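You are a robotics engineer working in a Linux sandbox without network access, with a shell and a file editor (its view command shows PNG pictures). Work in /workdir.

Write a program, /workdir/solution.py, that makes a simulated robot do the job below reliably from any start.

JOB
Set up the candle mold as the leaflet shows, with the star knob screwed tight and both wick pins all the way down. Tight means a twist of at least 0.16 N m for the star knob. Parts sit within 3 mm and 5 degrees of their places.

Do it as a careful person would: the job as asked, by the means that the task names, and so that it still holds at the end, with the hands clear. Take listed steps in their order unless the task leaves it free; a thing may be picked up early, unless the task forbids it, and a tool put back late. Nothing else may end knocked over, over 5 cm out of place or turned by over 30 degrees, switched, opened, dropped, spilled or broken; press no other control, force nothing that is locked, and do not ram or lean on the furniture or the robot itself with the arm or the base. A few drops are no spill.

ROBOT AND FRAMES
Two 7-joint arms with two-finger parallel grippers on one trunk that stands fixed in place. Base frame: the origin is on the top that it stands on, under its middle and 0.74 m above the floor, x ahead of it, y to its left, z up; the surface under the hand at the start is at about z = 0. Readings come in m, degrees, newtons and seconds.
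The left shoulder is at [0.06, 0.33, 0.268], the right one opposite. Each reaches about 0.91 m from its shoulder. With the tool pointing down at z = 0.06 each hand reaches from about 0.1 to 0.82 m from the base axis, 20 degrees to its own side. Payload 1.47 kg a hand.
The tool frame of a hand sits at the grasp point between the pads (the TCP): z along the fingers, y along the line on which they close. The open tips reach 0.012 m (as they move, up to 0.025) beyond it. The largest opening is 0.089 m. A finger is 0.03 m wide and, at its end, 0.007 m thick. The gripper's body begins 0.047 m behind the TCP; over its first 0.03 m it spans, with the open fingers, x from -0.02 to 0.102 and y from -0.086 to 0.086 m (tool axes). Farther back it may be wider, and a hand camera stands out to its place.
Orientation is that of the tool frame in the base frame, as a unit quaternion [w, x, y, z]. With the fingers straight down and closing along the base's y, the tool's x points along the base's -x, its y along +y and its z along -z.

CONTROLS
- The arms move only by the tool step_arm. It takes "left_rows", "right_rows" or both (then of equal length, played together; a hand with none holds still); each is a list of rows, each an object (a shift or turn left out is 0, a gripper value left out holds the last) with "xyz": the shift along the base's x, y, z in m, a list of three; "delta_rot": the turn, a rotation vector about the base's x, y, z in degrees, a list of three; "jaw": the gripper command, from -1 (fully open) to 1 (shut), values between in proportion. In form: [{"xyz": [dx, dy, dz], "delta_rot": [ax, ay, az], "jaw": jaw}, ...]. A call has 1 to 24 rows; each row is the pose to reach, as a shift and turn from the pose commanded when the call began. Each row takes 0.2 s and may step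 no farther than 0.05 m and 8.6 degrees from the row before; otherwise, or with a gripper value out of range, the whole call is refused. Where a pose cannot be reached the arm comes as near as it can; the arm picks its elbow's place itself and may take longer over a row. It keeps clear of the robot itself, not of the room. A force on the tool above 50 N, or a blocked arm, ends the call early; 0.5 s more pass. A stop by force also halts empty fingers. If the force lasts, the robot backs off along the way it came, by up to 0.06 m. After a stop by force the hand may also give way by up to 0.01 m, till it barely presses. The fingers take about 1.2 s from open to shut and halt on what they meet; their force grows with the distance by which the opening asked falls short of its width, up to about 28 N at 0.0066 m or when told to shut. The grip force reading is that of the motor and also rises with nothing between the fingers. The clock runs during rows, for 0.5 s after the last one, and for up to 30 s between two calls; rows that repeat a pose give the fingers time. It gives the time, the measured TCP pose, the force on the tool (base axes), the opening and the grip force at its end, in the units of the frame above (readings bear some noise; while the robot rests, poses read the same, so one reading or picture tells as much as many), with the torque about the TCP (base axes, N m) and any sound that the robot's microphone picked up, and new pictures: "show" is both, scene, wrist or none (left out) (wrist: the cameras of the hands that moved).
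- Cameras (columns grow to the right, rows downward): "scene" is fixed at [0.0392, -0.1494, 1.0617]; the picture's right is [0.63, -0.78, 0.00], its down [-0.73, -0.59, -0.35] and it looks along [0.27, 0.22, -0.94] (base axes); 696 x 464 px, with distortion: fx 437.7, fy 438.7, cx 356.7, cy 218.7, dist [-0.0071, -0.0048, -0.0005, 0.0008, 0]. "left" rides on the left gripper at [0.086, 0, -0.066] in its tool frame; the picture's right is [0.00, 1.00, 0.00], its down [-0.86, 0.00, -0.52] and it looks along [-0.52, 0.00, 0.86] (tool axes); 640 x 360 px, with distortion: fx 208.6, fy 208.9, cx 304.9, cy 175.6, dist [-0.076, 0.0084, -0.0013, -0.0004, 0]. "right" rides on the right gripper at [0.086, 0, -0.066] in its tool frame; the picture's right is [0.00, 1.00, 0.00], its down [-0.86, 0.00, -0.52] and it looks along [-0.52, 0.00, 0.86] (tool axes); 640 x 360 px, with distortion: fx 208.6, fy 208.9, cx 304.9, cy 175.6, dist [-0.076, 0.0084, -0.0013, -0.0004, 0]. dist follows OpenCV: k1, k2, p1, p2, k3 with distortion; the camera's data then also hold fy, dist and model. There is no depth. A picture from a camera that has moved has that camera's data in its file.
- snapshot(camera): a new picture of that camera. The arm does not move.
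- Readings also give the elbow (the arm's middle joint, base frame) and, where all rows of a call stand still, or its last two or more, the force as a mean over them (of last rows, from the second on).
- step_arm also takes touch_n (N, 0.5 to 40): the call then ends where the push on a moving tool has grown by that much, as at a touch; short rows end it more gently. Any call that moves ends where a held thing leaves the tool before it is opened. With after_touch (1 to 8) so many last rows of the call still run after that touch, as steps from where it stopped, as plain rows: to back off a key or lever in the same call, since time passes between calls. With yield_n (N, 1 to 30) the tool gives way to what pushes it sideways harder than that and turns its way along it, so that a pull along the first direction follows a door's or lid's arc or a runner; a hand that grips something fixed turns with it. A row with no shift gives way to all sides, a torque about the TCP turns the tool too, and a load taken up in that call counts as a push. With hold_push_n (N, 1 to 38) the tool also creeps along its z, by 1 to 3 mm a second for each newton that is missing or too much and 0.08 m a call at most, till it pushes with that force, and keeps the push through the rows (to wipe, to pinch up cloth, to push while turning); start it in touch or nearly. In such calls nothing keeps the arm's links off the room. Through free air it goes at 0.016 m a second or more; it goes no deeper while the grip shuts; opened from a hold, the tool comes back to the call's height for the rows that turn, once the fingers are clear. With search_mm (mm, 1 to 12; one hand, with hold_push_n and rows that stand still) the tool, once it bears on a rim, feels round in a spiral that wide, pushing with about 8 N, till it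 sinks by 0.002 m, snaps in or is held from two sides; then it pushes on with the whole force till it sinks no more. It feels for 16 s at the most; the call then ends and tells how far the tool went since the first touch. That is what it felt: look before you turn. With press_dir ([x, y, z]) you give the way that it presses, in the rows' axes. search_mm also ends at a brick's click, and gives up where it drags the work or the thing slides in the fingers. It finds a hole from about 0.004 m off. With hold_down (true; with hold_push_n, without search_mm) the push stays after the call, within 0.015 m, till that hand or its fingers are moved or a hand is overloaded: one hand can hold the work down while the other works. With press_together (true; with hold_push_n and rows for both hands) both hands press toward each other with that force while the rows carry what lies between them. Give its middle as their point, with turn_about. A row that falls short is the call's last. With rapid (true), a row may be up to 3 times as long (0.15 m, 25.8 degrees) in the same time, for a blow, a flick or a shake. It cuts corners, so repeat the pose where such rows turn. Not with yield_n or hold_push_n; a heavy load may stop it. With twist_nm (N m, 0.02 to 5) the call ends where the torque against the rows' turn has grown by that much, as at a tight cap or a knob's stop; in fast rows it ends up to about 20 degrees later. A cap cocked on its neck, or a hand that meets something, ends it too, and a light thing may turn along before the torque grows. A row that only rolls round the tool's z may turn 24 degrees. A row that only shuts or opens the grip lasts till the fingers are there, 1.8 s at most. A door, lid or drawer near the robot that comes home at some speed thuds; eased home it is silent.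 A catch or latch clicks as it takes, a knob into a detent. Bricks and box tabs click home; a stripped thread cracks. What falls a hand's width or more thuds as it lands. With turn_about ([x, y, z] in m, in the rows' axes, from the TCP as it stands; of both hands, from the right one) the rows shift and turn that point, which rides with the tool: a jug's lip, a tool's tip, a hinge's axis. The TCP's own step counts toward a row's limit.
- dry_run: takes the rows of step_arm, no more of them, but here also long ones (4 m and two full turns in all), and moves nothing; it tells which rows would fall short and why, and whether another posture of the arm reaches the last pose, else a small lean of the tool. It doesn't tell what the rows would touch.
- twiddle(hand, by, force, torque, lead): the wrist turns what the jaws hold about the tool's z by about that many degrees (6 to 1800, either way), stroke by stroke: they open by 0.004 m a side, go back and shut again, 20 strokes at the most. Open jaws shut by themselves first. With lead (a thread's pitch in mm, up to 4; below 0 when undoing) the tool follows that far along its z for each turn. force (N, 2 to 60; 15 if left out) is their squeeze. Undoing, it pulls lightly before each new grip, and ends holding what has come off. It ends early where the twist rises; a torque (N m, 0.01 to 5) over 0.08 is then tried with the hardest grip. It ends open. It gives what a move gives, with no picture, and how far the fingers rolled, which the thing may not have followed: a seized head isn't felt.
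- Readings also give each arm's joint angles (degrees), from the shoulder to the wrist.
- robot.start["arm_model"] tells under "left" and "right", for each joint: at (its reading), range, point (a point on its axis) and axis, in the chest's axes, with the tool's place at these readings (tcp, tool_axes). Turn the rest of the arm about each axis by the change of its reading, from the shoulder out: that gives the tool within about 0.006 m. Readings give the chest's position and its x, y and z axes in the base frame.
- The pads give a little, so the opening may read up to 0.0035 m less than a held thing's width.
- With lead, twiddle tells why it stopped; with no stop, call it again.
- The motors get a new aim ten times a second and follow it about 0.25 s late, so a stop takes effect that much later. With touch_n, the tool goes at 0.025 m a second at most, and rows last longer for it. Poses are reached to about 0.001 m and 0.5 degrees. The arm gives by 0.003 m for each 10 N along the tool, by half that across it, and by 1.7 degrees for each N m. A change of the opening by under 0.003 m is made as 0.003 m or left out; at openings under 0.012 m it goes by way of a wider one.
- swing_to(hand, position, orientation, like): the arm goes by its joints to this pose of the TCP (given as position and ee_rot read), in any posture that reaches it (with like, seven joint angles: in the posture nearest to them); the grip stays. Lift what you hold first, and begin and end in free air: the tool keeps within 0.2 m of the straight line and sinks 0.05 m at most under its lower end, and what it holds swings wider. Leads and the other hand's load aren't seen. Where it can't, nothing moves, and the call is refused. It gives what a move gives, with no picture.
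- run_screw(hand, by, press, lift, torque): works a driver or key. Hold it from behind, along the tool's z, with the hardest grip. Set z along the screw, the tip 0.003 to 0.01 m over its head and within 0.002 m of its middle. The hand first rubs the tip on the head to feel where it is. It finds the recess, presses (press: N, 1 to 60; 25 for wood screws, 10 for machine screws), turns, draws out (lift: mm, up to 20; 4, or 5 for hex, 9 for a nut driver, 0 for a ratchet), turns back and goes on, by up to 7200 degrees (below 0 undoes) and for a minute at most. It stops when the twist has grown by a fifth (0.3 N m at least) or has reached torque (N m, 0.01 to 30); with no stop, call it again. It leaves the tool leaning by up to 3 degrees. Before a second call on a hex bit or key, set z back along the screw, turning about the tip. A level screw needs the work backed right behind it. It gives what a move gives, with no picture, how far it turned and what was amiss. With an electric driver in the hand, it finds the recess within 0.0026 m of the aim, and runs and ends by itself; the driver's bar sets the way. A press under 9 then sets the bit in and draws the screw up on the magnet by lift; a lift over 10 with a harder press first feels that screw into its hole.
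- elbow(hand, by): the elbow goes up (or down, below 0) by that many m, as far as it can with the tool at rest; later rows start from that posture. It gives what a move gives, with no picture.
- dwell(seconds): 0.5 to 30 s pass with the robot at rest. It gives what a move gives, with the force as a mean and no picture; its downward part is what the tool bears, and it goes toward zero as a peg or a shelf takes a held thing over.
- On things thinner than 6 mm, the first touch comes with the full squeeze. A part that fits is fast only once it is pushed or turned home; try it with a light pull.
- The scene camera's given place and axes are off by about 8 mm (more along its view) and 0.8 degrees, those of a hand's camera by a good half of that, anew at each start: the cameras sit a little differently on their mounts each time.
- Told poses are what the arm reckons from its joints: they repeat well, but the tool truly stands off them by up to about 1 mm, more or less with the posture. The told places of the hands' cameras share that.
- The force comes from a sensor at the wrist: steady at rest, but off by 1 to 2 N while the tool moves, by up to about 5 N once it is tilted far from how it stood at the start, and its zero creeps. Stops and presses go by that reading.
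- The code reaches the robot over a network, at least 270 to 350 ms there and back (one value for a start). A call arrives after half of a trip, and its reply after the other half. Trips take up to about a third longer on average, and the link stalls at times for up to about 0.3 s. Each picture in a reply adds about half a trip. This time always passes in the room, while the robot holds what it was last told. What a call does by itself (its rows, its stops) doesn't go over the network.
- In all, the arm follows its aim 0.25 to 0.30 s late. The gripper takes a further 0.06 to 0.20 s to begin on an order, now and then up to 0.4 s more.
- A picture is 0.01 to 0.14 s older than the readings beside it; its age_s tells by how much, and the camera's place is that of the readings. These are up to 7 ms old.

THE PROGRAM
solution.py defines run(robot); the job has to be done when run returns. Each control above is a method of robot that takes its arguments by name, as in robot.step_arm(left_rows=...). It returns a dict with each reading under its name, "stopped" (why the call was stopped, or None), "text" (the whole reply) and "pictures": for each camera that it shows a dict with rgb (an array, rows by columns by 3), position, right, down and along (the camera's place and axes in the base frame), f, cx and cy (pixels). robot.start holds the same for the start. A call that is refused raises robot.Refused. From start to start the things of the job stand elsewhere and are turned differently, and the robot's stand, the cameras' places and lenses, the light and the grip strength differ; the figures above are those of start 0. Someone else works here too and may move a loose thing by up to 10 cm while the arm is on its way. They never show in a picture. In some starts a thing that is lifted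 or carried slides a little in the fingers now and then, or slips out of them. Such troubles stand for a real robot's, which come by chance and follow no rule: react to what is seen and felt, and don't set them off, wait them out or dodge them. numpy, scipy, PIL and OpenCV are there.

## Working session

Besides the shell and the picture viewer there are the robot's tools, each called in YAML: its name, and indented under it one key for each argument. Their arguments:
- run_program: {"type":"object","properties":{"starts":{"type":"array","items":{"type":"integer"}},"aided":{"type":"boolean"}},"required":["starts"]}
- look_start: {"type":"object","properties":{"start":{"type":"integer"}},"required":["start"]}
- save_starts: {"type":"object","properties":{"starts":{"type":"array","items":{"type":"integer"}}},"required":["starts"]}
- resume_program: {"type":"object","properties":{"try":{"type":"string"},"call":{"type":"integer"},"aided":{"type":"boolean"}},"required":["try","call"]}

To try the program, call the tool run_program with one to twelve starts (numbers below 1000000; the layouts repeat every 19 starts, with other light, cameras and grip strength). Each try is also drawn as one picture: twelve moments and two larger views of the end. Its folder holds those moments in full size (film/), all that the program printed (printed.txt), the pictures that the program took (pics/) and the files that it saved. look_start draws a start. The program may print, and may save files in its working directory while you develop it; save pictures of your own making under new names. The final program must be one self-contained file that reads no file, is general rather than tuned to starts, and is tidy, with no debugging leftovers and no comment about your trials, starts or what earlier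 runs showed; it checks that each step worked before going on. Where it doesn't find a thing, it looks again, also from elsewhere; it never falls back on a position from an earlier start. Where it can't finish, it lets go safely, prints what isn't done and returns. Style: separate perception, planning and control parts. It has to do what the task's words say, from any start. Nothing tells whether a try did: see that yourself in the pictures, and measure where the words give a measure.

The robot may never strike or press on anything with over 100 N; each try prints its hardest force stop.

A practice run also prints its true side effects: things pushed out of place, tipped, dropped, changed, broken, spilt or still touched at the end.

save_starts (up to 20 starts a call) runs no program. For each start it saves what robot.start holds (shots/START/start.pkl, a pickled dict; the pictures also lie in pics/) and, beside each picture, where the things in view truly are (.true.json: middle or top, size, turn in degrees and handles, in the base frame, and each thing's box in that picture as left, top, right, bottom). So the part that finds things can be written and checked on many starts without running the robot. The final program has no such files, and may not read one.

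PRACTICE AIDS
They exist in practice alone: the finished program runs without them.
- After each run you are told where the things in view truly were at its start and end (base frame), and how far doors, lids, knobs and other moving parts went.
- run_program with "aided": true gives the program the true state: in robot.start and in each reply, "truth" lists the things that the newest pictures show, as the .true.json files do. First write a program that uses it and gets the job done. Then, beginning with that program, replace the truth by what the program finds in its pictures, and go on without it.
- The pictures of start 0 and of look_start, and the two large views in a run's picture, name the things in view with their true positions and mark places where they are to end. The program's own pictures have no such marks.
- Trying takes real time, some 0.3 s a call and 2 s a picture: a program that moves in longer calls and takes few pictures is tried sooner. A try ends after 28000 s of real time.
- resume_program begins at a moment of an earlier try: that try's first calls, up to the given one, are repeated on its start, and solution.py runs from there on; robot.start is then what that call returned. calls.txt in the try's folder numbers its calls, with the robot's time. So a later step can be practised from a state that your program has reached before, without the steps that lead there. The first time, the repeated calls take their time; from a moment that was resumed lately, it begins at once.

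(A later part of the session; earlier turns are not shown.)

```bash
cd /workdir/dev; sed -n 1,190p src/25_scene.py
```

```text
@dataclass
class Patch:
    """A level area at some height, maybe with a hole, that shows a paint.

    A strict patch may be out of view, but counts heavily where it shows another paint.
    """
    height: float
    paint: str
    area: Solid
    hole: Solid = None
    strict: bool = False


@dataclass
class Sign:
    """How a thing shows from above: patches round the anchor, a point of the thing, which rests in an attitude.

    The patches are tried in the turns given, on a map with this step.
    """
    patches: list
    anchor: tuple
    attitudes: list
    turns: range = range(1)
    step: float = 0.004


def blot(height, paint, around, size, gap):
    """A round or oblong patch of one paint in a band of another."""
    def area(more):
        return drum(size[0] / 2 + more, -1, 1) if len(size) == 1 else box(size[0] + 2 * more, size[1] + 2 * more, -1, 1)
    return [Patch(height, paint, area(0)), Patch(height, around, area(gap + 0.012), area(gap))]


def leaflet_patches():
    """From whichever side it is seen, the leaflet hides the mat, which shows close round its foot."""
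    foot, band = blot(0.0, "not mat", "mat", (LEAFLET_WIDTH - 0.02, LEAFLET_DEPTH - 0.02), 0.02)
    lean = np.tan(np.radians(LEAFLET_LEAN))
    sheet = [Patch(height, "not mat", box(LEAFLET_WIDTH - 0.02, 0.024, -1, 1, y=height * lean - LEAFLET_DEPTH / 2))
             for height in (0.08, 0.16, 0.24)]
    return [band] + [replace(patch, strict=True) for patch in [foot] + sheet]


def attitudes(turns=(0,), tilts=(0,), rolls=(0,)):
    return [spin("z", turn) @ spin("y", tilt) @ spin("z", roll)
            for turn, tilt, roll in itertools.product(turns, tilts, rolls)]


KIT = {"leaflet": 1, "base": 1, "board": 2, "tube": 2, "seal": 2, "pin": 2, "yoke": 1, "knob": 1}
FLAT_LYING = ("leaflet", "base", "board")
HALF_ROUND, COMPASS = range(0, 180, 6), range(0, 360, 30)
TUBE_MIDDLE, PIN_HEAD = (0, 0, TUBE_LENGTH / 2), (0, 0, (HEAD_BOTTOM + PIN_TOP) / 2)
SIGNS = {
    "leaflet": [Sign(leaflet_patches(), (0, LEAFLET_DEPTH / 2, 0), attitudes((0, 180)), range(0, 360, 5), 0.01)],
    "base": [Sign(blot(PLATE[2], "pale", "mat", PLATE[:2], 0.003), (0, 0, 0), attitudes((0, 180)), HALF_ROUND, 0.005)],
    "base with parts": [Sign(blot(PLATE[2], "not mat", "mat", PLATE[:2], 0.003), (0, 0, 0), attitudes((0, 180)),
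                             HALF_ROUND, 0.005)],
    "board": [Sign(blot(BOARD[2], "not mat", "mat", BOARD[:2], 0.003), (0, 0, 0), attitudes(), HALF_ROUND, 0.005)],
    "tube": [Sign(blot(0.09, "dark", "not dark", (0.038,), 0.003), (0, 0, TUBE_LENGTH), attitudes()),
             Sign(blot(0.04, "not mat", "mat", (TUBE_LENGTH, 0.04), 0.006), TUBE_MIDDLE, attitudes(tilts=(90,)),
                  HALF_ROUND),
             Sign(blot(0.045, "pale", "not pale", (TUBE_LENGTH, 0.024), 0.008), TUBE_MIDDLE, attitudes(tilts=(90,)),
                  HALF_ROUND)],
    "seal": [Sign(blot(0.02, "red", "not red", (0.044,), 0.008), (0, 0, FLANGE_TOP),
                  attitudes(tilts=(0, 180)) + attitudes(COMPASS[::3], (18,))),
             Sign(blot(0.03, "red", "not red", (0.014, 0.044), 0.012), (0, 0, 0.008), attitudes((0, 180), (90,)),
                  HALF_ROUND)],
    "yoke": [Sign(blot(0.02, "yellow", "not yellow", YOKE[:2], 0.006), (0, 0, BOSS_HEIGHT),
                  list(spin("x", (0, 90, 180, 270))), HALF_ROUND),
             Sign([Patch(height, "yellow", drum(0.005, -1, 1)) for height in (0.02, 0.073, 0.13)], (0, 0, 0.012),
                  attitudes(COMPASS, (90,)))],
    "pin": [Sign(blot(0.12, "blue", "not blue", (0.014,), 0.006), (0, 0, 0.11), attitudes()),
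            Sign(blot(0.012, "blue", "not blue", (0.016,), 0.006), PIN_HEAD, attitudes(range(0, 360, 10), (87,)))],
    "knob": [Sign(blot(0.02, "slate", "not slate", (0.028,), 0.008), (0, 0, 0.014),
                  attitudes((0, 20, 40), (0, 180)) + attitudes(COMPASS, (50, 90), (30,)))],
}
DRIFT = spread((0.001, 0.001, 0.0001), (0.03, 0.03, 1))
SEAT_PLAY = {"seal": 0.005, "tube": 0.005, "yoke": 0.004, "knob": 0.004, "pin": 0.0025}
HEIGHTS_OVER_SEAT = {"knob": (0.0, 0.004, 0.007), "pin": (0.0, 0.005, 0.011, 0.018, 0.026)}
CLEAR_SCORE, FAIR_SCORE, FAINT_SCORE, LETDOWN = 1.5, 1.15, 0.85, 0.3
TABLE_MIDDLE, TABLE_SPAN = np.array([0.5, 0.0, 0.0]), np.array([0.5, 0.66])


def square_grid(span, step):
    """Points in rows and columns, up to span (in x and y) from the origin."""
    xs, ys = (step * np.arange(-count, count + 1) for count in np.broadcast_to(span / step, 2).astype(int))
    return np.stack(np.meshgrid(xs, ys, [0.0], indexing="ij"), -1)[:, :, 0]


def paint_maps(views, points, paints, solids):
    """How well a grid of points matches each paint, the nearer views counting more; and which points show."""
    known, matches = np.zeros(points.shape[:2]), {paint: 0 for paint in paints}
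    for view in views:
        seen = view.sees(points.reshape(-1, 3), solids).reshape(known.shape)
        weight = seen / ((points - view.camera[:3, 3]) ** 2).sum(2)
        colours = view.colours(view.pixels(points))
        known += weight
        for paint in matches:
            matches[paint] += weight * paint_match(paint, colours)
    return {paint: np.float32(match / (known + 1e-6)) for paint, match in matches.items()}, np.float32(known > 0)


def sightings(views, sign, solids, middle, span):
    """Places within span of the middle where the views show a sign, best first: (pose, how well it matches)."""
    size = max(np.linalg.norm(np.abs(patch.area.pose[:2, 3]) + patch.area.half[:2]) for patch in sign.patches)
    places, cells = middle * (1, 1, 0) + square_grid(span, sign.step), square_grid(size, sign.step)
    scores = np.ones((len(sign.turns),) + places.shape[:2], np.float32)
    for height in {patch.height for patch in sign.patches}:
        patches = [patch for patch in sign.patches if patch.height == height]
        matches, known = paint_maps(views, places + height * UP, [patch.paint for patch in patches], solids)
        for (score, turn), patch in itertools.product(zip(scores, sign.turns), patches):
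            turned = carry(spin("z", -turn), cells)
            mask = (patch.area.distance(turned) < 0) & (patch.hole.distance(turned) > 0 if patch.hole else True)
            match, seen = (cv2.filter2D(values, -1, np.float32(mask / mask.sum()), borderType=cv2.BORDER_CONSTANT)
                           for values in (matches[patch.paint], known))
            share = (match + 1 - seen) ** 5 if patch.strict else match / np.maximum(seen, 0.7)
            score *= np.clip(share, 0, 1) ** (2 / len(sign.patches))
    best = scores.max(0)
    while best.max() > 0.12:
        row, column = np.unravel_index(best.argmax(), best.shape)
        place = places[row, column]
        yield shift(*place) @ spin("z", sign.turns[scores[:, row, column].argmax()]), float(best[row, column])
        best[np.linalg.norm(places - place, axis=2) < 0.02 + size / 4] = 0


class Scene:
    """What is known of the table and the things on it."""

    def __init__(self, columns):
        self.things = []
        self.robot = MAST + columns
        self.outline = self.spots = self.bare_spots = None
        self.calibrated = False
        self.held = None
        self.last_fitted = []
        self.letdowns = []

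    def of_kind(self, kind):
        return [thing for thing in self.things if thing.kind == kind]

    def missing(self, kind):
        return KIT[kind] - sum(member == kind for thing in self.things for member, _ in thing.members())

    def solids(self, without=None):
        return self.robot + [solid for thing in self.things if thing is not without for solid in thing.solids()]

    def map_table(self, views):
        """Finds the outline of the mat, spots all over it, and those before the robot with bare mat all round."""
        places = TABLE_MIDDLE + square_grid(TABLE_SPAN, 0.005)
        matches, _ = paint_maps(views, places, ["mat"], self.robot)
        mat = cv2.medianBlur(np.uint8(matches["mat"] > 0.5), 5)
        count, labels, stats, _ = cv2.connectedComponentsWithStats(mat)
        if count < 2:
            raise Trouble("the mat is not in view")
        areas = stats[1:, cv2.CC_STAT_AREA]
        mat = np.isin(labels, 1 + np.flatnonzero(areas > 0.15 * areas.max()))
        self.outline = cv2.convexHull(np.float32(places[mat][:, :2]))
        self.spots = np.array([spot for spot in places[::2, ::2].reshape(-1, 3) if self.on_table(spot)])
        bare = (cv2.erode(np.uint8(mat), np.ones((15, 15))) > 0) & (places[..., 0] > 0.19)
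        self.bare_spots = places[::4, ::4][bare[::4, ::4]]

    def on_table(self, point, margin=0.0):
        return cv2.pointPolygonTest(self.outline, point[:2].tolist(), True) > -margin

    def floor_under(self, points, margin=0.0):
        """The height of the mat, a board or the base plate under each point; they count as wider by the margin."""
        floor = np.zeros(len(points))
        for thing in self.of_kind("board") + self.of_kind("base"):
            plate = thing.solids()[0]
            floor[plate.distance(points * (1, 1, 0) + plate.half[2] * UP) < margin] = 2 * plate.half[2]
        return floor

    def odds_of(self, guess):
        """How likely a pose is before looking.

        Most parts stand upright, the yoke is seldom askew or on its end, and no part floats or cuts into a board.
        """
        if guess.kind in FLAT_LYING:
            return 1.0
        points = guess.points()
        sunk, lifted = ((points[:, 2] - self.floor_under(points, margin)).min() for margin in (-0.002, 0.002))
        odds = np.interp(guess.tilt, (1.5, 3, 120, 150), (1.0, 0.9, 0.9, 0.8))
        if guess.kind == "yoke":
            rise = np.abs(guess.pose[2, :3])
            odds *= (0.8 if rise.max() < np.cos(np.radians(0.25)) else 1.0) * (0.5 if rise[0] > 0.9 else 1.0)
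        return odds * (0.6 if sunk < -0.004 or lifted > 0.004 else 1.0)

    def resting(self, kind, pose):
        """Guesses at a thing, with the doubt of a first sighting: the pose at each height at which it could rest."""
```

```bash
cd /workdir/dev; cat src/20_perception.py; cat src/15_hand.py
```

```text
# ======================================================================================================
# Perception
# ======================================================================================================

MAT_COLOUR = np.array([0.62, 1.0, 0.955], np.float32)
MOUNT_DOUBT = spread(0.005, 0.6)
PROBE_STEP = 0.5
TIP_OVERHANG = 0.6


def paint_match(paint, colours):
    """How well colours, scaled so that the mat has MAT_COLOUR, match a paint or "not" a paint: from 0 to 1."""
    if paint.startswith("not "):
        return 1 - paint_match(paint[4:], colours)
    red, green, blue = np.moveaxis(colours, -1, 0)
    top = np.maximum(np.maximum(red, green), blue) + 0.08
    cool, warm = (green - red) / top, (green - blue) / top
    if paint == "mat":
        return ramp(cool, 0.12, 0.26) * ramp(warm, -0.2, -0.1)
    if paint == "red":
        return ramp(cool, -0.25, -0.45) * ramp(warm, 0.25, 0.15)
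    if paint == "yellow":
        return ramp(warm, 0.2, 0.35) * ramp(cool, -0.45, -0.3)
    if paint == "blue":
        return ramp(warm, -0.1, -0.22) * ramp(cool, 0.1, 0.2)
    if paint == "pale":
        return ramp(top, 1.1, 1.4) * ramp(cool, 0.22, 0.12) * ramp(warm - cool, 0.2, 0.1)
    if paint == "slate":
        bluish = ramp(warm - cool, 0.03, -0.05) * ramp(top, 1.6, 1.3) * ramp(warm, -0.3, -0.2)
        black = np.maximum(ramp(top, 0.55, 0.4) * ramp(warm - cool, 0.2, 0.1), ramp(top, 0.36, 0.26))
        return ramp(cool, 0.26, 0.18) * np.maximum(bluish, black)
    if paint == "dark":
        return np.maximum(ramp(top, 0.9, 0.6) * ramp(cool, 0.26, 0.18), ramp(top, 0.5, 0.35))
    raise ValueError(paint)


@dataclass(eq=False)
class Mount:
    """A hand camera's given place in the tool frame, and the correction of its pose with the doubt about that."""
    place: np.ndarray
    pose: np.ndarray = field(default_factory=frame)
    doubt: np.ndarray = field(default_factory=MOUNT_DOUBT.copy)


class View:
    """One picture of a hand's camera."""

    def __init__(self, picture, mount, tool, opening):
        self.mount = mount
        self.given = frame(np.array([picture[axis] for axis in ("right", "down", "along")]).T, carry(tool, mount.place))
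        self.focal = np.array([picture["f"], picture.get("fy", picture["f"])])
        self.centre = np.array([picture["cx"], picture["cy"]])
        self.lens = picture.get("dist", [0.0] * 5)
        self.hand = [solid.at(tool) for solid in hand_solids(opening)]
        self.rgb = np.ascontiguousarray(picture["rgb"])
        sparse = self.rgb[::4, ::4].reshape(-1, 3).astype(np.float32)
        green = sparse[:, 1]
        mat = (green - sparse[:, 0] > 0.2 * (green + 10)) & (np.abs(green - sparse[:, 2]) < 0.25 * green)
        self.gain = MAT_COLOUR / np.median(sparse[mat], 0) if mat.mean() > 0.02 else np.float32(1 / 110)

    @property
    def camera(self):
        return self.given @ self.mount.pose

    def pixels(self, points):
        local = carry(invert(self.camera), points)
        x, y = np.clip(local[..., :2] / np.maximum(local[..., 2:], 1e-4), -4, 4).T
        k1, k2, p1, p2, k3 = self.lens
        square = x * x + y * y
        scale = 1 + square * (k1 + square * (k2 + square * k3))
        return np.stack([x * scale + 2 * p1 * x * y + p2 * (square + 2 * x * x),
                         y * scale + 2 * p2 * x * y + p1 * (square + 2 * y * y)]).T * self.focal + self.centre

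    def sees(self, points, solids):
        """Which points lie in the picture and are hidden neither by the hand nor by the solids."""
        pixels, eye = self.pixels(points), self.camera[:3, 3]
        seen = ((pixels > 3) & (pixels < np.array(self.rgb.shape[1::-1]) - 4)).all(1)
        if seen.any():
            sight = unit(points[seen].mean(0) - eye)
            width = np.arccos(np.clip((unit(points[seen] - eye) @ sight).min(), -1, 1))
            for solid in self.hand + solids:
                away, size = solid.pose[:3, 3] - eye, np.linalg.norm(solid.half)
                distance = np.linalg.norm(away)
                if size > distance or np.arccos(away @ sight / distance) < width + np.arcsin(size / distance):
                    seen[seen] = ~solid.blocks(eye, points[seen])
        return seen

    def colours(self, pixels):
        """The scaled colours at a two-dimensional array of pixels."""
        return cv2.remap(self.rgb, pixels.astype(np.float32), None, cv2.INTER_LINEAR,
                         borderMode=cv2.BORDER_REPLICATE) * self.gain


def walk_round(corners, flat, spacing):
    """Evenly spaced places on a closed line: as points in space, their directions and points in the picture."""
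    lengths = np.linalg.norm(np.roll(flat, -1, 0) - flat, axis=1) + 1e-9
    ends = np.cumsum(lengths)
    count = int(np.clip(ends[-1] / spacing, 8, 240))
    places = (np.arange(count) + 0.5) * ends[-1] / count
    side = np.searchsorted(ends, places)
    share = ((ends[side] - places) / lengths[side])[:, None]
    ahead = (side + 1) % len(corners)
    return (share * corners[side] + (1 - share) * corners[ahead], unit(corners[ahead] - corners[side]),
            share * flat[side] + (1 - share) * flat[ahead])


def contour(view, kind, pose):
    """The edges that a part shows: points, their directions, points on their inner side, and their paints."""
    to_camera, pixel = invert(view.camera), 1 / view.focal[0]
    hulls, edges = [], []

    def flatten(points):
        local = carry(to_camera, points)
        return local[:, :2] / np.maximum(local[:, 2:], 0.005)

    for paint, lump in LUMPS[kind]:
        points = carry(pose, lump)
        flat = flatten(points)
        hull = cv2.convexHull(np.float32(flat * 1000), returnPoints=False)[:, 0]
        hulls.append((paint, points[hull], flat[hull]))
    for paint, corners, flat in hulls:
        points, directions, places = walk_round(corners, flat, 2.5 * pixel)
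        outer = np.ones(len(points), bool)
        for _, _, other in hulls:
            if other is not flat:
                outward = unit(np.roll(other, -1, 0) - other)[:, ::-1] * (1, -1)
                outer &= (places @ outward.T - (other * outward).sum(1)).max(1) > 0.5 * pixel
        edges.append((points[outer], directions[outer], 0 * points[outer] + corners.mean(0), [paint] * outer.sum()))
    for rim, face, side in RIMS.get(kind, []):
        corners = carry(pose, rim)
        if face * pose[:3, 2] @ unit(view.camera[:3, 3] - corners.mean(0)) > 0.2:
            points, directions, _ = walk_round(corners, flatten(corners), 2.5 * pixel)
            inner = points + 0.001 * side * np.cross(pose[:3, 2], directions)
            edges.append((points, directions, inner, ["rim"] * len(points)))
    return [np.concatenate(column) for column in zip(*edges)]


def find_edges(view, kind, pose, solids, reach):
    """Looks for a part's edges within reach (pixels) of where its pose puts them.

    Returns the edge points, how each moves across its edge in the picture (pixels per m), how far off it
    was found, and how sure that is.
    """
    points, directions, inner, paints = contour(view, kind, pose)
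    seen = view.sees(points, solids)
    if kind == "knob":  # Its edges do not show against the fingers, which are as dark.
        seen &= view.sees(points + 0.04 * unit(points - view.camera[:3, 3]), [])
    if seen.sum() < 4:
        return np.zeros((0, 3)), np.zeros((0, 3)), np.zeros(0), np.zeros(0)
    points, directions, inner, paints = points[seen], directions[seen], inner[seen], paints[seen]
    pixels = view.pixels(points)
    slopes = np.stack([view.pixels(points + 1e-5 * axis) - pixels for axis in np.eye(3)], -1) / 1e-5
    along = unit(np.einsum("nij,nj->ni", slopes, directions))
    normals = along[:, ::-1] * (1, -1)
    normals *= np.sign(np.einsum("ni,nij,nj->n", normals, slopes, points - inner))[:, None]
    steps = np.arange(-reach - 2, reach + 2.01, PROBE_STEP)
    probes = pixels[:, None] + steps[:, None] * normals[:, None]
    profile = sum(view.colours(probes + beside * along[:, None]) for beside in (-0.7, 0, 0.7)) / 3
    change = profile[:, 5:-3] - profile[:, 3:-5]
    inside, outside, steps = profile[:, :-8], profile[:, 8:], steps[4:-4]
    strength = np.linalg.norm(change, axis=2)
    sure = 0.6 * ramp(strength, 0.04, 0.2)
    for paint in set(paints) - {"metal"}:
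        rows = paints == paint
        if paint == "rim":
            strength[rows] = np.maximum(-change[rows].sum(2) / np.sqrt(3), 0)
            sure[rows] = ramp(strength[rows], 0.04, 0.3)
        else:
            sure[rows] = np.max([paint_match(option, inside[rows]) * (1 - paint_match(option, outside[rows]))
                                 for option in paint.split(" or ")], 0)
        if paint == "slate":  # Its dark sides take on the hue of what they mirror.
            light_in, light_out = inside[rows].max(2), outside[rows].max(2)
            sure[rows] = np.maximum(sure[rows], 0.7 * ramp(light_in, 0.6, 0.45) * ramp(light_out - light_in, 0.1, 0.3))
    peaks = (strength[:, 1:-1] >= strength[:, :-2]) & (strength[:, 1:-1] >= strength[:, 2:])
    merit = peaks * (np.sqrt(strength) * sure * np.exp(-0.7 * (steps / reach) ** 2))[:, 1:-1]
    rows, best = np.arange(len(points)), merit.argmax(1) + 1
    before, peak, after = (strength[rows, best + i] for i in (-1, 0, 1))
    offsets = steps[best] + PROBE_STEP * np.clip(0.5 * (after - before) / (2 * peak - before - after + 1e-6), -1, 1)
    return points, np.einsum("ni,nij->nj", normals, slopes), offsets, sure[rows, best] * (merit.max(1) > 0)


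def stripes(view, thing, solids):
    """How strongly narrow stripes cross the faces of a thing that should be plain, as a share of their brightness."""
    strongest = 0.0
    for line, normal in PLAIN.get(thing.kind, []):
        points = carry(thing.pose, line)
        facing = unit(view.camera[:3, 3] - points) @ thing.pose[:3, :3] @ normal > 0.5
        light = view.colours(view.pixels(points)[None])[0].sum(1) + 0.1
        contrast = np.abs(light / median_filter(light, 15) - 1)
        strongest = max(strongest, (contrast * minimum_filter(facing & view.sees(points, solids), 11)).max())
    return strongest


def wooden(view, thing, solids):
    """How clearly a guess at a lying tube shows the hue of the boards instead: from 0 to 1."""
    if thing.kind != "tube" or abs(thing.tilt - 90) > 30:
        return 0.0
    points = carry(thing.pose, lattice((-0.008, 0.008), (-0.008, 0.008), np.arange(0.015, 0.07, 0.005)))
    red, _, blue = view.colours(view.pixels(points)[None])[0].T
    hues = ((red - blue) / (red + 0.08))[view.sees(points, solids)]
    return ramp(np.median(hues), 0.06, 0.12) if len(hues) else 0.0


def fit(things, views, others, reaches, mounts=()):
    """Moves the things (and corrects the given camera mounts) till their edges match the views.

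    Each pose starts from its doubt and ends with a smaller one. Returns for each thing the share of its edges
    that were confirmed, and how many edges it should show.
    """
    unknowns = list(things) + list(mounts)
    slot = {item: np.arange(6) + 6 * i for i, item in enumerate(unknowns)}
    prior = block_diag(*[np.linalg.inv(item.doubt) for item in unknowns])
    total = np.zeros(len(prior))
    for reach in reaches:
        blocks = []
        pivots = {item: item.middle if item in things else np.zeros(3) for item in unknowns}
        members = [(thing, kind, pose, [solid.at(pose) for solid in SOLIDS[kind]])
                   for thing in list(things) + [other for other in others if other not in things]
                   for kind, pose in thing.members()]
        for view, (thing, kind, pose, own) in itertools.product(views, members):
            if thing in things:
                solids = [solid for member in members if member[3] is not own for solid in member[3]]
                points, slopes, offsets, sure = find_edges(view, kind, pose, solids, reach)
                jacobian, columns = np.hstack([slopes, np.cross(points - pivots[thing], slopes)]), slot[thing]
                if view.mount in mounts:
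                    axes, eye = view.given[:3, :3], view.given[:3, 3]
                    jacobian = np.hstack([jacobian, -slopes @ axes, -np.cross(points - eye, slopes) @ axes])
                    columns = np.r_[columns, slot[view.mount]]
                blocks.append((thing, columns, jacobian, offsets, sure))
        step = np.zeros(len(prior))
        for scale in np.array([0.6, 0.4, 0.25, 0.25]) * reach:
            normal, pull = prior.copy(), -prior @ total
            for _, columns, jacobian, offsets, sure in blocks:
                weights = sure / (1 + ((offsets - jacobian @ step[columns]) / max(scale, 0.6)) ** 2) ** 2
                # Blur makes all edges of a part seem a little too far out or in; that share is left aside.
                weighted = jacobian.T * weights
                weighted -= np.outer(weighted.sum(1), weights) / (weights.sum() + 12)
                normal[np.ix_(columns, columns)] += weighted @ jacobian
                pull[columns] += weighted @ offsets
            step = np.linalg.solve(normal, pull)
        total += step
        for item in unknowns:
            item.pose = nudged(item.pose, step[slot[item]], pivots[item])
    doubt, confirmed, shown = np.linalg.inv(normal), dict.fromkeys(things, 0.0), dict.fromkeys(things, 0)
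    for item in unknowns:
        item.doubt = doubt[np.ix_(slot[item], slot[item])]
    for thing, columns, jacobian, offsets, sure in blocks:
        confirmed[thing] += sure @ np.exp(-(offsets - jacobian @ step[columns]) ** 2 / 2)
        shown[thing] += len(sure)
    return [(confirmed[thing] / max(shown[thing], 1), shown[thing]) for thing in things]


def swivel_to_tip(view, pose, hinge):
    """A held pin's pose, turned about its head round the hinge till its tip is where the view shows it.

    The camera looks along the plane of that swivel, so only the end of the shaft tells of it.
    """
    head = carry(pose, (0, 0, HEAD_BOTTOM + 0.01))
    hinge = hinge * np.sign(np.cross(hinge, pose[:3, 2]) @ (head - view.camera[:3, 3]))
    poses = np.array([nudged(pose, np.r_[0, 0, 0, angle * hinge], head)
                      for angle in np.radians(np.arange(-14, 14, 0.1))])
    tips = view.pixels(poses[:, :3, 3])
    along, middle = unit(tips[-1] - tips[0]), tips[len(tips) // 2]
    places = (tips - middle) @ along
    steps = np.arange(places[0] - 12, places[-1] + 5, 0.25)
    beside = np.array([-3.5, 0, 3.5])[:, None, None] * along[::-1] * (1, -1)
    left, centre, right = view.colours(middle + steps[:, None] * along + beside)
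    ridge = np.minimum(np.linalg.norm(centre - left, axis=1), np.linalg.norm(centre - right, axis=1))
    level = np.convolve(ridge, np.ones(8) / 8, "same")
    before = np.min([np.interp(places - back, steps, level) for back in range(2, 11)], 0)
    fall = before / (np.interp(places + 2.5, steps, level) + 0.1)
    if fall.max() < 2:
        return pose
    rough = places[fall > 0.8 * fall.max()].mean()
    near = np.abs(steps - rough) < 3
    inner, outer = np.interp(rough + np.array([-3, 3]), steps, level)
    end = steps[near][0] + 0.25 * ramp(ridge[near], outer, inner).sum()
    return poses[np.abs(places + TIP_OVERHANG - end).argmin()]


FULL_OPENING = 0.0889
MAST = [drum(0.055, 0, 0.09), box(0.19, 0.06, 0, 0.125, x=-0.03),
        drum(0.04, 0, 0.95).at(shift(0.016, 0, 0) @ spin("y", -13.7))]


def tip_reach(opening):
    """How far the fingertips stand beyond the TCP."""
    return float(np.sqrt(0.055 ** 2 - (opening / 2 - 0.009) ** 2) - 0.030)


def hand_solids(opening):
    """The parts of a hand that stand in its camera's view, in the tool frame."""
    pad, tip = opening / 2, tip_reach(opening)
    fingers = [box(0.032, width, tip - back, tip - front, y=side * (pad + width / 2)) for side in (-1, 1)
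               for width, front, back in ((0.008, -0.001, 0.02), (0.015, 0.008, 0.05), (0.04, 0.03, 0.1))]
    return fingers + [box(0.054, 0.12, -0.12, -0.044)]
```

```bash
cd /workdir/dev; cat src/38_planner.py src/40_control.py; cat dbg.py x_drop.py build.sh
```

```text
THREAD_START = 150.0
STOPOVER_COST, HIGHEST_COST = 1.5, 40
OPEN_PLACE = np.array([0.45, -0.2, 0.0])

# An overturned part is let go in one of these attitudes: (least tilt that counts as overturned, attitudes).
RIGHTING = {"seal": (100, list(spin("y", (55, 62)))), "yoke": (60, [spin("y", 90)]),
            "knob": (100, [spin("y", 88) @ spin("z", 30)])}
FREE_TURN = {"seal": 180, "tube": 45, "yoke": 90, "knob": 45, "pin": 45}

# Places from which the left hand looks over the table, and the right one mirrored: (x, y, yaw, pitch).
LOOKOUTS = ((0.32, 0.2, 0, 15), (0.5, 0.0, -90, 15))
MORE_LOOKOUTS = ((0.4, 0.3, 90, 15), (0.55, 0.1, 0, 15), (0.4, 0.1, 160, 10))
LOOKOUT_HEIGHT = 0.38


def downward(x, y, z, yaw, pitch=0.0):
    return shift(x, y, z) @ spin("z", yaw) @ spin("x", 180) @ spin("y", pitch)


@dataclass
class Goal:
    """Where a part is to be put: into its seat, or down on the mat, turned by up to some angle, to be taken anew."""
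    pose: np.ndarray
    on_mold: bool
    free_turn: float = 180.0


@dataclass
class Transfer:
    cost: float
    part: Thing
    grasp: Grasp
    take: Visit
    goal: Goal


class Planner:
    """Chooses arms, grasps and ways for the scene as it is known."""

    def __init__(self, arms, scene, joints_of):
        self.arms, self.scene, self.joints_of = arms, scene, joints_of
        self.unseen = []
        self.setbacks = Counter()
        self.rest = {}
        for side, arm in arms.items():
            postures = arm.postures(downward(0.2, 0.6 * OUTWARD[side], 0.40, 60 * OUTWARD[side]))
            self.rest[side] = postures[arm.strain(postures).argmin()]

    def space(self, side, without=None, other_joints=None):
        """What an arm has to avoid, with the other arm at rest unless its joints are given."""
        solids = [solid for thing in self.scene.things if thing not in (without, self.scene.held)
                  for solid in thing.solids()]
        return Space(self.arms[side], solids + self.unseen, self.arms[OTHER[side]],
                     self.rest[OTHER[side]] if other_joints is None else other_joints)

    def posture(self, side, pose):
        """The easiest free posture for a tool pose, or None."""
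        postures = self.arms[side].postures(pose)
        if len(postures):
            postures = postures[self.space(side).path_gaps(postures, FULL_OPENING) > 0.005]
        return postures[self.arms[side].strain(postures).argmin()] if len(postures) else None

    def high_views(self, side, lookouts):
        for x, y, yaw, pitch in lookouts:
            yield self.posture(side, downward(x, y * OUTWARD[side], LOOKOUT_HEIGHT, yaw * OUTWARD[side], pitch))

    def round_views(self, side, middle):
        """Postures that look at a point on the table from three sides."""
        for turn in bearing(middle - self.arms[side].shoulder) + np.array([-100, 0, 100]):
            postures = (self.posture(side, downward(*middle[:2], z, turn) @ shift(-0.03)) for z in (0.2, 0.27))
            yield from itertools.islice((joints for joints in postures if joints is not None), 1)

    def put(self, side, part, grasp, goal, joints):
        """The visit that puts a held part at its goal, or None.

        The knob has to sit in line with the wrist. If the fingers are in the way, a part may be let go
        a little over the mat, and a pin a little over its seat.
        """
        screwing = goal.on_mold and part.kind == "knob"
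        if screwing and not grasp.in_line:
            return None
        if goal.on_mold:
            poses = goal.pose @ twins_of(part.kind, any_turn=screwing)
        else:
            twins, middle = goal.pose @ twins_of(part.kind, 2), Thing(part.kind, goal.pose).middle
            tools = twins @ grasp.pose
            poses = (shift(*middle) @ spin("z", np.arange(-goal.free_turn, goal.free_turn, 15))
                     @ moved(twins[np.argmin(np.abs(tools[:, 2, 1]) + tools[:, 2, 2])], -middle))
        space, gaps = self.space(side, part), [0.0]
        if part.kind == "pin" or not goal.on_mold:
            gaps += [0.008, 0.016] + [0.03, 0.045] * (part.kind == "seal")
        for gap in gaps:
            lift = 0.01 + (ENTRY_DEPTH[part.kind] - gap) * goal.on_mold
            visit = best_visit(space, part.kind, shift(z=0.003 + gap) @ poses, grasp, joints, False, lift,
                               THREAD_START * screwing)
            if visit:
                return replace(visit, cost=visit.cost + 200 * gap, gap=gap)
        return None

    def takes(self, part, stands_for=None, fineness=1):
        """The ways of taking a part: (least cost, part, grasp, a function that plans the visit)."""
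        on_mold = any(np.linalg.norm((part.middle - mold.middle)[:2]) < 0.08 for mold in self.scene.of_kind("base"))
        lift = ENTRY_DEPTH[part.kind] + 0.01 if on_mold else 0.05 if part.kind == "pin" else 0.02
        poses = part.pose @ twins_of(part.kind, 12 / fineness)
        grasps = [*usual_grasps(part.kind), *other_grasps(part.kind, 15 // fineness)]
        return [(grasp.cost + self.setbacks[part.kind, side, grasp.pitch], stands_for or part, grasp,
                 cache(partial(best_visit, space, part.kind, poses, grasp, self.joints_of(side), True, lift)))
                for side in SIDES for space in [self.space(side, stands_for or part)] for grasp in grasps]

    def transfer(self, takes, goal, limit):
        """The cheapest of the takes, if there is one under the limit, after which the part can be put at the goal."""
        best = None
        for cost, part, grasp, plan in sorted(takes, key=lambda take: take[0]):
            if cost + 1.5 > limit:
                break
            take = not (goal.on_mold and part.kind == "knob" and not grasp.in_line) and plan()
            put = take and cost + take.cost + 0.5 < limit and self.put(take.side, part, grasp, goal, take.joints)
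            if put and cost + take.cost + put.cost < limit:
                best = Transfer(cost + take.cost + put.cost, part, grasp, take, goal)
                limit = best.cost
        return best

    def stopovers(self, part, near, attitude=np.eye(4)):
        """Goals on bare mat, apart from everything and from each other, nearest to a point first.

        A part that is not upright there has its top toward the robot, give or take its free turn.
        """
        spots, lying = self.scene.bare_spots, Thing(part.kind, frame(attitude[:3, :3]))
        foot = np.r_[lying.middle[:2], lying.points()[:, 2].min()]
        for solid in self.scene.solids(part):
            spots = spots[solid.distance(spots + 0.005 * UP) > 0.05 + part.size / 2]
        while len(spots):
            spot = spots[np.linalg.norm(spots - near, axis=1).argmin()]
            spots = spots[np.linalg.norm(spots - spot, axis=1) > 0.07]
            pose = shift(*spot) @ spin("z", bearing(-spot) - bearing(attitude[:3, 2])) @ moved(lying.pose, -foot)
            yield Goal(pose, False, 180 if lying.tilt < 5 else FREE_TURN[part.kind])

    def by_stopover(self, part, takes, seat, limit):
        """The cheapest transfer that stands the part where it is easily fitted from; its cost includes that."""
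        best = None
        for near in ((part.middle + seat.pose[:3, 3]) / 2, OPEN_PLACE):
            for stop in itertools.islice(self.stopovers(part, near), 4):
                second = self.transfer(self.takes(Thing(part.kind, stop.pose), part), seat, min(limit - 3, 7))
                first = second and self.transfer(takes, stop, limit - second.cost - STOPOVER_COST)
                if first:
                    best = replace(first, cost=first.cost + second.cost + STOPOVER_COST)
                    limit = best.cost - 1
        return best

    def to_open_place(self, part, takes):
        """A transfer that turns an overturned part a good way back, or else just brings it to an open place.

        The knob is laid on its side and the yoke stood on its end. A seal is leant on its edge and tips upright.
        """
        overturned, turned = RIGHTING.get(part.kind, (180, []))
        for attitude in turned * (part.tilt > overturned) + [part.pose]:
            stops = (stop for stop in self.stopovers(part, OPEN_PLACE, attitude)
                     if np.linalg.norm(stop.pose[:2, 3] - part.pose[:2, 3]) > 0.06)
            for stop in itertools.islice(stops, 5):
                if transfer := self.transfer(takes, stop, HIGHEST_COST):
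                    return transfer
        return None

    def fetch(self, parts, seat):
        """A transfer of one of the parts into the seat, or to a place from which that is easier."""
        for fineness in (1, 3):
            takes = {part: self.takes(part, fineness=fineness) for part in parts}
            best = self.transfer(sum(takes.values(), []), seat, HIGHEST_COST)
            for part in parts:
                if part.kind != "pin" and (best is None or best.cost > 8):
                    best = self.by_stopover(part, takes[part], seat, best.cost if best else HIGHEST_COST) or best
            for part in parts:
                best = best or self.to_open_place(part, takes[part])
            if best:
                return best
        raise Stuck(f"no way was found to take the {parts[0].kind}")


# ======================================================================================================
# Control
# ======================================================================================================

SHORT_SWING = 20.0


def jaw_for(opening):
    return float(np.clip(1 - 2 * opening / FULL_OPENING, -1, 1))


class Hands:
    """Moves the arms and keeps their newest readings."""

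    def __init__(self, robot):
        self.robot = robot
        self.state = robot.start
        self.aims = {}

    def ask(self, control, **arguments):
        try:
            return getattr(self.robot, control)(**arguments)
        except self.robot.Refused as refusal:
            raise Barred(f"{control} was refused: {refusal}") from None

    def act(self, control, **arguments):
        """Calls a control that moves; returns why it was stopped, or None."""
        self.state, self.aims = self.ask(control, **arguments), {}
        return self.state["stopped"]

    def picture(self, side):
        return self.ask("snapshot", camera=side)["pictures"][side]

    def pose(self, side):
        w, x, y, z = self.state[side + "_ee_rot"]
        return frame(Rotation.from_quat([x, y, z, w]).as_matrix(), self.state[side + "_position"])

    def is_at(self, side, pose, distance, angle):
        way, turn = difference(self.pose(side), pose)
        return np.linalg.norm(way) < distance and np.linalg.norm(turn) < angle

    def aim(self, side):
        """The pose from which rows count: the one last commanded or, where that is not known, the measured one."""
        known = side in self.aims and self.is_at(side, self.aims[side], 0.002, 1.5)
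        return self.aims[side] if known else self.pose(side)

    def joints(self, side):
        return np.array(self.state[side + "_joint angles"], float)

    def opening(self, side):
        return self.state[side + "_opening"]

    def holds(self, side, width):
        """Whether the shut fingers have something of about this width between them."""
        return 0.75 * width < self.opening(side) < width + 0.005

    def height(self, side):
        return self.state[side + "_position"][2]

    def load(self, side):
        """The force that pulls the hand down."""
        return -self.state[side + "_contact_force"][2]

    def twist(self, side):
        """The torque with which the hand turns something about the fingers' line, clockwise as it sees it."""
        return -np.dot(self.state[side + "_ft_torque"], self.pose(side)[:3, 2])

    def swing(self, arm, joints):
        """Swings to a posture; where the robot finds no way that far, it is given the way in halves."""
        start, pose = self.joints(arm.side), arm.tool(joints)
        x, y, z, w = Rotation.from_matrix(pose[:3, :3]).as_quat().tolist()
        try:
            stopped = self.act("swing_to", hand=arm.side, position=pose[:3, 3].tolist(), orientation=[w, x, y, z],
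                               like=joints.tolist())
        except Barred:
            if np.abs(joints - start).max() < SHORT_SWING:
                raise
            self.swing(arm, (start + joints) / 2)
            return self.swing(arm, joints)
        if stopped:
            raise Trouble(f"the {arm.side} arm was stopped on its way: {stopped}")
        self.aims[arm.side] = pose

    def play(self, side, poses, **options):
        """Plays one row for each pose; returns why it was stopped, or None."""
        start = self.aim(side)
        rows = [{"xyz": way.tolist(), "delta_rot": turn.tolist()}
                for way, turn in (difference(start, pose) for pose in poses)]
        stopped = self.act("step_arm", **{side + "_rows": rows}, **options)
        if not stopped and "hold_push_n" not in options:
            self.aims[side] = poses[-1]
        return stopped

    def move(self, side, corners, step=0.04, **options):
        """Goes along straight lines through the corners."""
        corners = [self.aim(side)] + corners
        for stretch in range(13):
            poses = [pose for a, b in zip(corners, corners[1:])
                     for pose in between(a, b, min(step * 1.3 ** stretch, 0.048), 8.0)]
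            if len(poses) <= 24:
                break
        return self.play(side, poses, **options)

    def go(self, side, corners, **options):
        """The same through free air, where any stop or shortfall is trouble."""
        stopped = self.move(side, corners, **options)
        if stopped or not self.is_at(side, corners[-1], 0.006, 4):
            raise Trouble(f"the {side} hand did not arrive: {stopped or 'it fell short'}")

    def lift(self, side, by, **options):
        return self.move(side, [moved(self.aim(side), by * UP)], **options)

    def sink(self, side, depth, pace):
        """Goes straight down, at this pace (m a row), till the hand touches something."""
        return self.lift(side, -depth, step=pace, touch_n=3)

    def press(self, side, newtons):
        self.play(side, [self.aim(side)] * 3, hold_push_n=newtons, press_dir=[0, 0, -1])

    def roll(self, side, degrees, pace, **options):
        """Turns the hand about its fingers' line, clockwise as the hand sees it."""
        turns = np.linspace(0, degrees, int(np.ceil(abs(degrees) / pace)) + 1)[1:]
        rows = [{"delta_rot": (turn * self.pose(side)[:3, 2]).tolist()} for turn in turns]
        return self.act("step_arm", **{side + "_rows": rows}, **options)

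    def grip(self, side, opening):
        """Drives the fingers to an opening; returns the one that they reach."""
        if abs(self.opening(side) - opening) > 0.003:
            aims = self.aims
            self.act("step_arm", **{side + "_rows": [{"jaw": jaw_for(opening)}]})
            self.aims = aims
        return self.opening(side)

    def lower(self, side, height):
        """Feels its way down toward a height of the hand; returns by how much it stays above that."""
        for _ in range(4):
            start = self.height(side)
            long_way = [(start - 0.008, 0.001), (height + 0.008, 0.004)] if start - height > 0.03 else []
            for goal, pace in long_way + [(height - 0.002, 0.001)]:
                if self.height(side) > goal and self.sink(side, self.height(side) - goal, pace):
                    break
            touch = self.height(side)
            self.press(side, 5)
            if self.height(side) - height < 0.002 or touch - self.height(side) < 0.001:
                break
        return self.height(side) - height

    def start_thread(self, arm):
        """Turns the held knob onto the post under a light push; returns whether it then stands a light pull."""
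        side = arm.side
        turn = min(float(arm.room_to_roll(self.joints(side))), 200.0)
        self.roll(side, turn, 12, hold_push_n=4, twist_nm=SNUG_TWIST)
        height = self.height(side)
        for _ in range(8):
            self.lift(side, 0.0008)
            if self.load(side) > 2.0:
                return True
            if self.height(side) > height + 0.002:
                break
        self.lift(side, 0.005)
        self.roll(side, -turn, 20)
        return False

    def tighten(self, arm):
        """Grips the knob and turns it in small steps, under a push that keeps the base from turning along.

        The torque scatters while the fingers hold the knob, so it is read at rest. Returns whether two of the
        last three readings show the full twist.
        """
        side = arm.side
        if arm.room_to_roll(self.joints(side)) < 50:
            self.roll(side, -60, 20)
        zero, twists, tight = self.twist(side), [], False
        if abs(self.grip(side, 0) - STAR_FLATS) < 0.006:
            self.press(side, 13)
            while not tight and len(twists) < 20 and not self.roll(side, 2.5, 1.25):
                twists.append(self.twist(side) - zero)
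                tight = sum(twist > TIGHT_TWIST for twist in twists[-3:]) >= 2
            self.press(side, 1)
        return tight

    def screw_down(self, arm):
        """Runs the knob down its thread till it is snug and then tightens it; returns whether it is tight."""
        for _ in range(8):
            snug = self.act("twiddle", hand=arm.side, by=1800, lead=THREAD_PITCH_MM, torque=SNUG_TWIST)
            if snug and self.tighten(arm):
                return True
        return False


# ---- development only: logging
import pickle, time, traceback
LOG = open('log.txt', 'w')
def say(*a): print(*a, file=LOG, flush=True)
def r1(v, k=1000, n=1): return np.round(np.array(v, float) * k, n).tolist()
class Spy:
    def __init__(s, robot):
        s.r = robot; s.start = robot.start; s.Refused = robot.Refused; s.state = robot.start; s.n = 0; s.calls = 0; s.truth = []
    def __getattr__(s, name):
        def call(**k):
            try: o = getattr(s.r, name)(**k)
            except s.r.Refused as e: say('   REFUSED', name, e); raise
            s.calls += 1
            if 'left_position' in o: s.state = o
            if name == 'snapshot':
                s.n += 1; s.truth = o.get('truth', [])
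                pickle.dump(dict(tag='', known=s.known(), side=k['camera'], pic=o['pictures'][k['camera']], truth=s.truth, state={a: b for a, b in s.state.items() if a not in ('pictures', 'text', 'truth', 'arm_model')}), open('view%03d.pkl' % s.n, 'wb'))
                say(f'   c{s.calls} view{s.n}')
            else:
                h = k.get('hand') or ('left' if 'left_rows' in k else 'right'); rows = k.get(h + '_rows'); d = ''
                if rows: d = f"{len(rows)}x " + ' '.join(f"{a}={r1(b) if a == 'xyz' else r1(b, 1, 2)}" for a, b in rows[-1].items() if a != 'delta_rot' or np.abs(b).max() > 0.05)
                opts = {a: b for a, b in k.items() if a not in ('hand', 'position', 'orientation', 'like', 'press_dir') and not a.endswith('_rows')}
                say(f"   c{s.calls} t{o['time_s']:.0f} {name[:5]} {h[0]} {d} {opts or ''} -> {r1(o[h + '_position'])} F{o[h + '_contact_force']} Tz{o[h + '_ft_torque'][2]} op{o[h + '_opening'] * 1000:.1f}/{o[h + '_grasp_force']:.0f} {(o['stopped'] or '')[:110]}" + (' SOUND ' + str(o.get('heard')) if o.get('heard') else ''))
            return o
        return call
def err_of(spy, thing):
    out = []
    for t in things_from_truth(spy.truth):
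        if t.kind == thing.kind:
            c = carry(thing.pose, [0, 0, t.height / 2]); out.append((np.linalg.norm(c - t.centre), r1(c - t.centre), round(thing.tilt, 1), t.raw['tilt'], round((heading(thing.pose) - t.raw['yaw'] + 30) % 60 - 30, 1)))
    return min(out)[1:] if out else None
def run(robot):
    if not robot.start.get('pictures'): robot.start['pictures'] = {h: robot.snapshot(camera=h)['pictures'][h] for h in SIDES}
    spy = Spy(robot); job = Job(spy); spy.known = lambda: dict(things=[(t.kind, t.pose, t.doubt, [(f.kind, f.pose) for f in t.fitted], t is job.scene.held) for t in job.scene.things], mounts={h: (m.place, m.pose) for h, m in job.mounts.items()}, outline=job.scene.outline, bare=job.scene.bare_spots, cols=[a.shoulder for a in job.arms.values()], last=[(f.kind, f.pose) for f in job.scene.last_fitted]); plans = []; t0 = time.process_time()
    def wrap(name, before=None, after=None):
        obj = job if hasattr(job, name) else job.hands if hasattr(job.hands, name) else job.planner
        f = getattr(obj, name)
        def g(*a):
            say('>>', name, before(*a) if before else '')
            try: o = f(*a)
            except Trouble as e: say('!!', name, type(e).__name__, e); raise
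            if after: say('<<', name, after(o, *a))
            return o
        setattr(obj, name, g)
    def taking(t):
        plans.append(f'{t.part.kind[:2]}:{t.take.side[0]}{t.grasp.pitch}' + '*' * (not t.goal.on_mold)); return plans[-1], round(float(t.cost), 1)
    wrap('take', taking); wrap('deliver'); wrap('set_down'); wrap('search', None, lambda o, need: [(t.kind, r1(t.middle, n=0), round(t.tilt)) for t in job.scene.things if t.kind in need]); wrap('insert'); wrap('screw_down', None, lambda o, *a: o); wrap('fetch', None, lambda o, *a: round(time.process_time() - t0))
    wrap('lower', None, lambda o, *a: round(o * 1000, 1)); wrap('start_thread', None, lambda o, a: o); wrap('sight', None, lambda o, *a: (r1(o[:3, 3]), r1(job.hold.place[:3, 3])))
    wrap('survey', None, lambda o: [(t.kind, r1(t.pose[:3, 3], n=0), round(t.tilt)) for t in job.scene.things])
    shares, fits, scene = {}, [], job.scene
    follow, measure_on, best_guess, plain_fit = scene.follow, scene.measure_on, scene.best_guess, fit
    def spy_follow(thing, view, old):
        o = follow(thing, view, old); shares[old] = o[0]; return o
    def spy_on(mold, part, *a):
        share, pose = measure_on(mold, part, *a); T = invert(mold.pose @ part.pose) @ pose
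        say('report', part.kind, round(share, 2), r1(T[:3, 3]), round(angle_between(T[:3, 2], UP), 1)); return share, pose
    def spy_fit(things, *a):
        o = plain_fit(things, *a)
        if len(things) == 1 and scene.held and things[0].kind == scene.held.kind: fits.append(round(float(o[0][0]), 2))
        return o
    scene.follow, scene.measure_on, globals()['fit'] = spy_follow, spy_on, spy_fit
    wrap('look_at', None, lambda o, t, *a: (t.kind, err_of(spy, t), round(float(shares.get(t, -1)), 2)))
    wrap('check_hold', None, lambda o, v: (err_of(spy, job.scene.held), fits[-4:]))
    if 'prepare' in globals(): prepare(job, spy)
    try:
        job.assemble(); job.finish()
    except Exception:
        traceback.print_exc(file=LOG); LOG.flush(); raise
    print(' '.join(plans), 'cpu', round(time.process_time() - t0))


# ---- practice only: lets parts fall, to try the recovery
def prepare(job, spy):
    rng = np.random.default_rng(int(abs(job.hands.state['left_position'][0] * 1e4 + job.hands.state['right_position'][1] * 1e7)) + int(spy.start['pictures']['left']['rgb'].sum()))
    steps = [STEPS[i] for i in rng.choice(8, 3, replace=False)]
    todo = {step: rng.choice(['lift', 'lift', 'mid', 'mold', 'hover']) for step in steps}
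    print('drops', {f'{k}{e}': str(v) for (k, e), v in todo.items()})
    seen = Counter(); view, swing = job.view, job.hands.swing
    def due(when):
        step = job.steps_left()[0] if job.steps_left() else None
        if job.hold and todo.get(step) == when and not job.slipped():
            del todo[step]; return True
    def drop():
        side = job.hold.side; say('## DROP', job.scene.held.kind, r1(job.hands.pose(side)[:3, 3]))
        job.hands.grip(side, job.hold.transfer.grasp.wide); job.hands.grip(side, 0)
    def new_view(side):
        if job.hold:
            seen[id(job.hold)] += 1; keep.append(job.hold)
            if due({1: 'lift', 2: 'mold', 3: 'hover'}.get(seen[id(job.hold)], '')): drop()
        return view(side)
    def new_swing(arm, joints):
        if job.hold and job.hold.side == arm.side and due('mid'):
            swing(arm, (job.hands.joints(arm.side) + joints) / 2); drop(); raise Trouble('it was dropped')
        return swing(arm, joints)
    keep = []; job.view, job.hands.swing = new_view, new_swing
#!/bin/bash
# build.sh: development build; build.sh final: the program alone
cd /workdir
if [ "$1" = final ]; then cat dev/src/[0-5]*.py > solution.py; else cat dev/src/[0-5]*.py dev/truthlib.py dev/dbg.py "$@" > solution.py; fi
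python3 -m py_compile solution.py && wc -l solution.py
```

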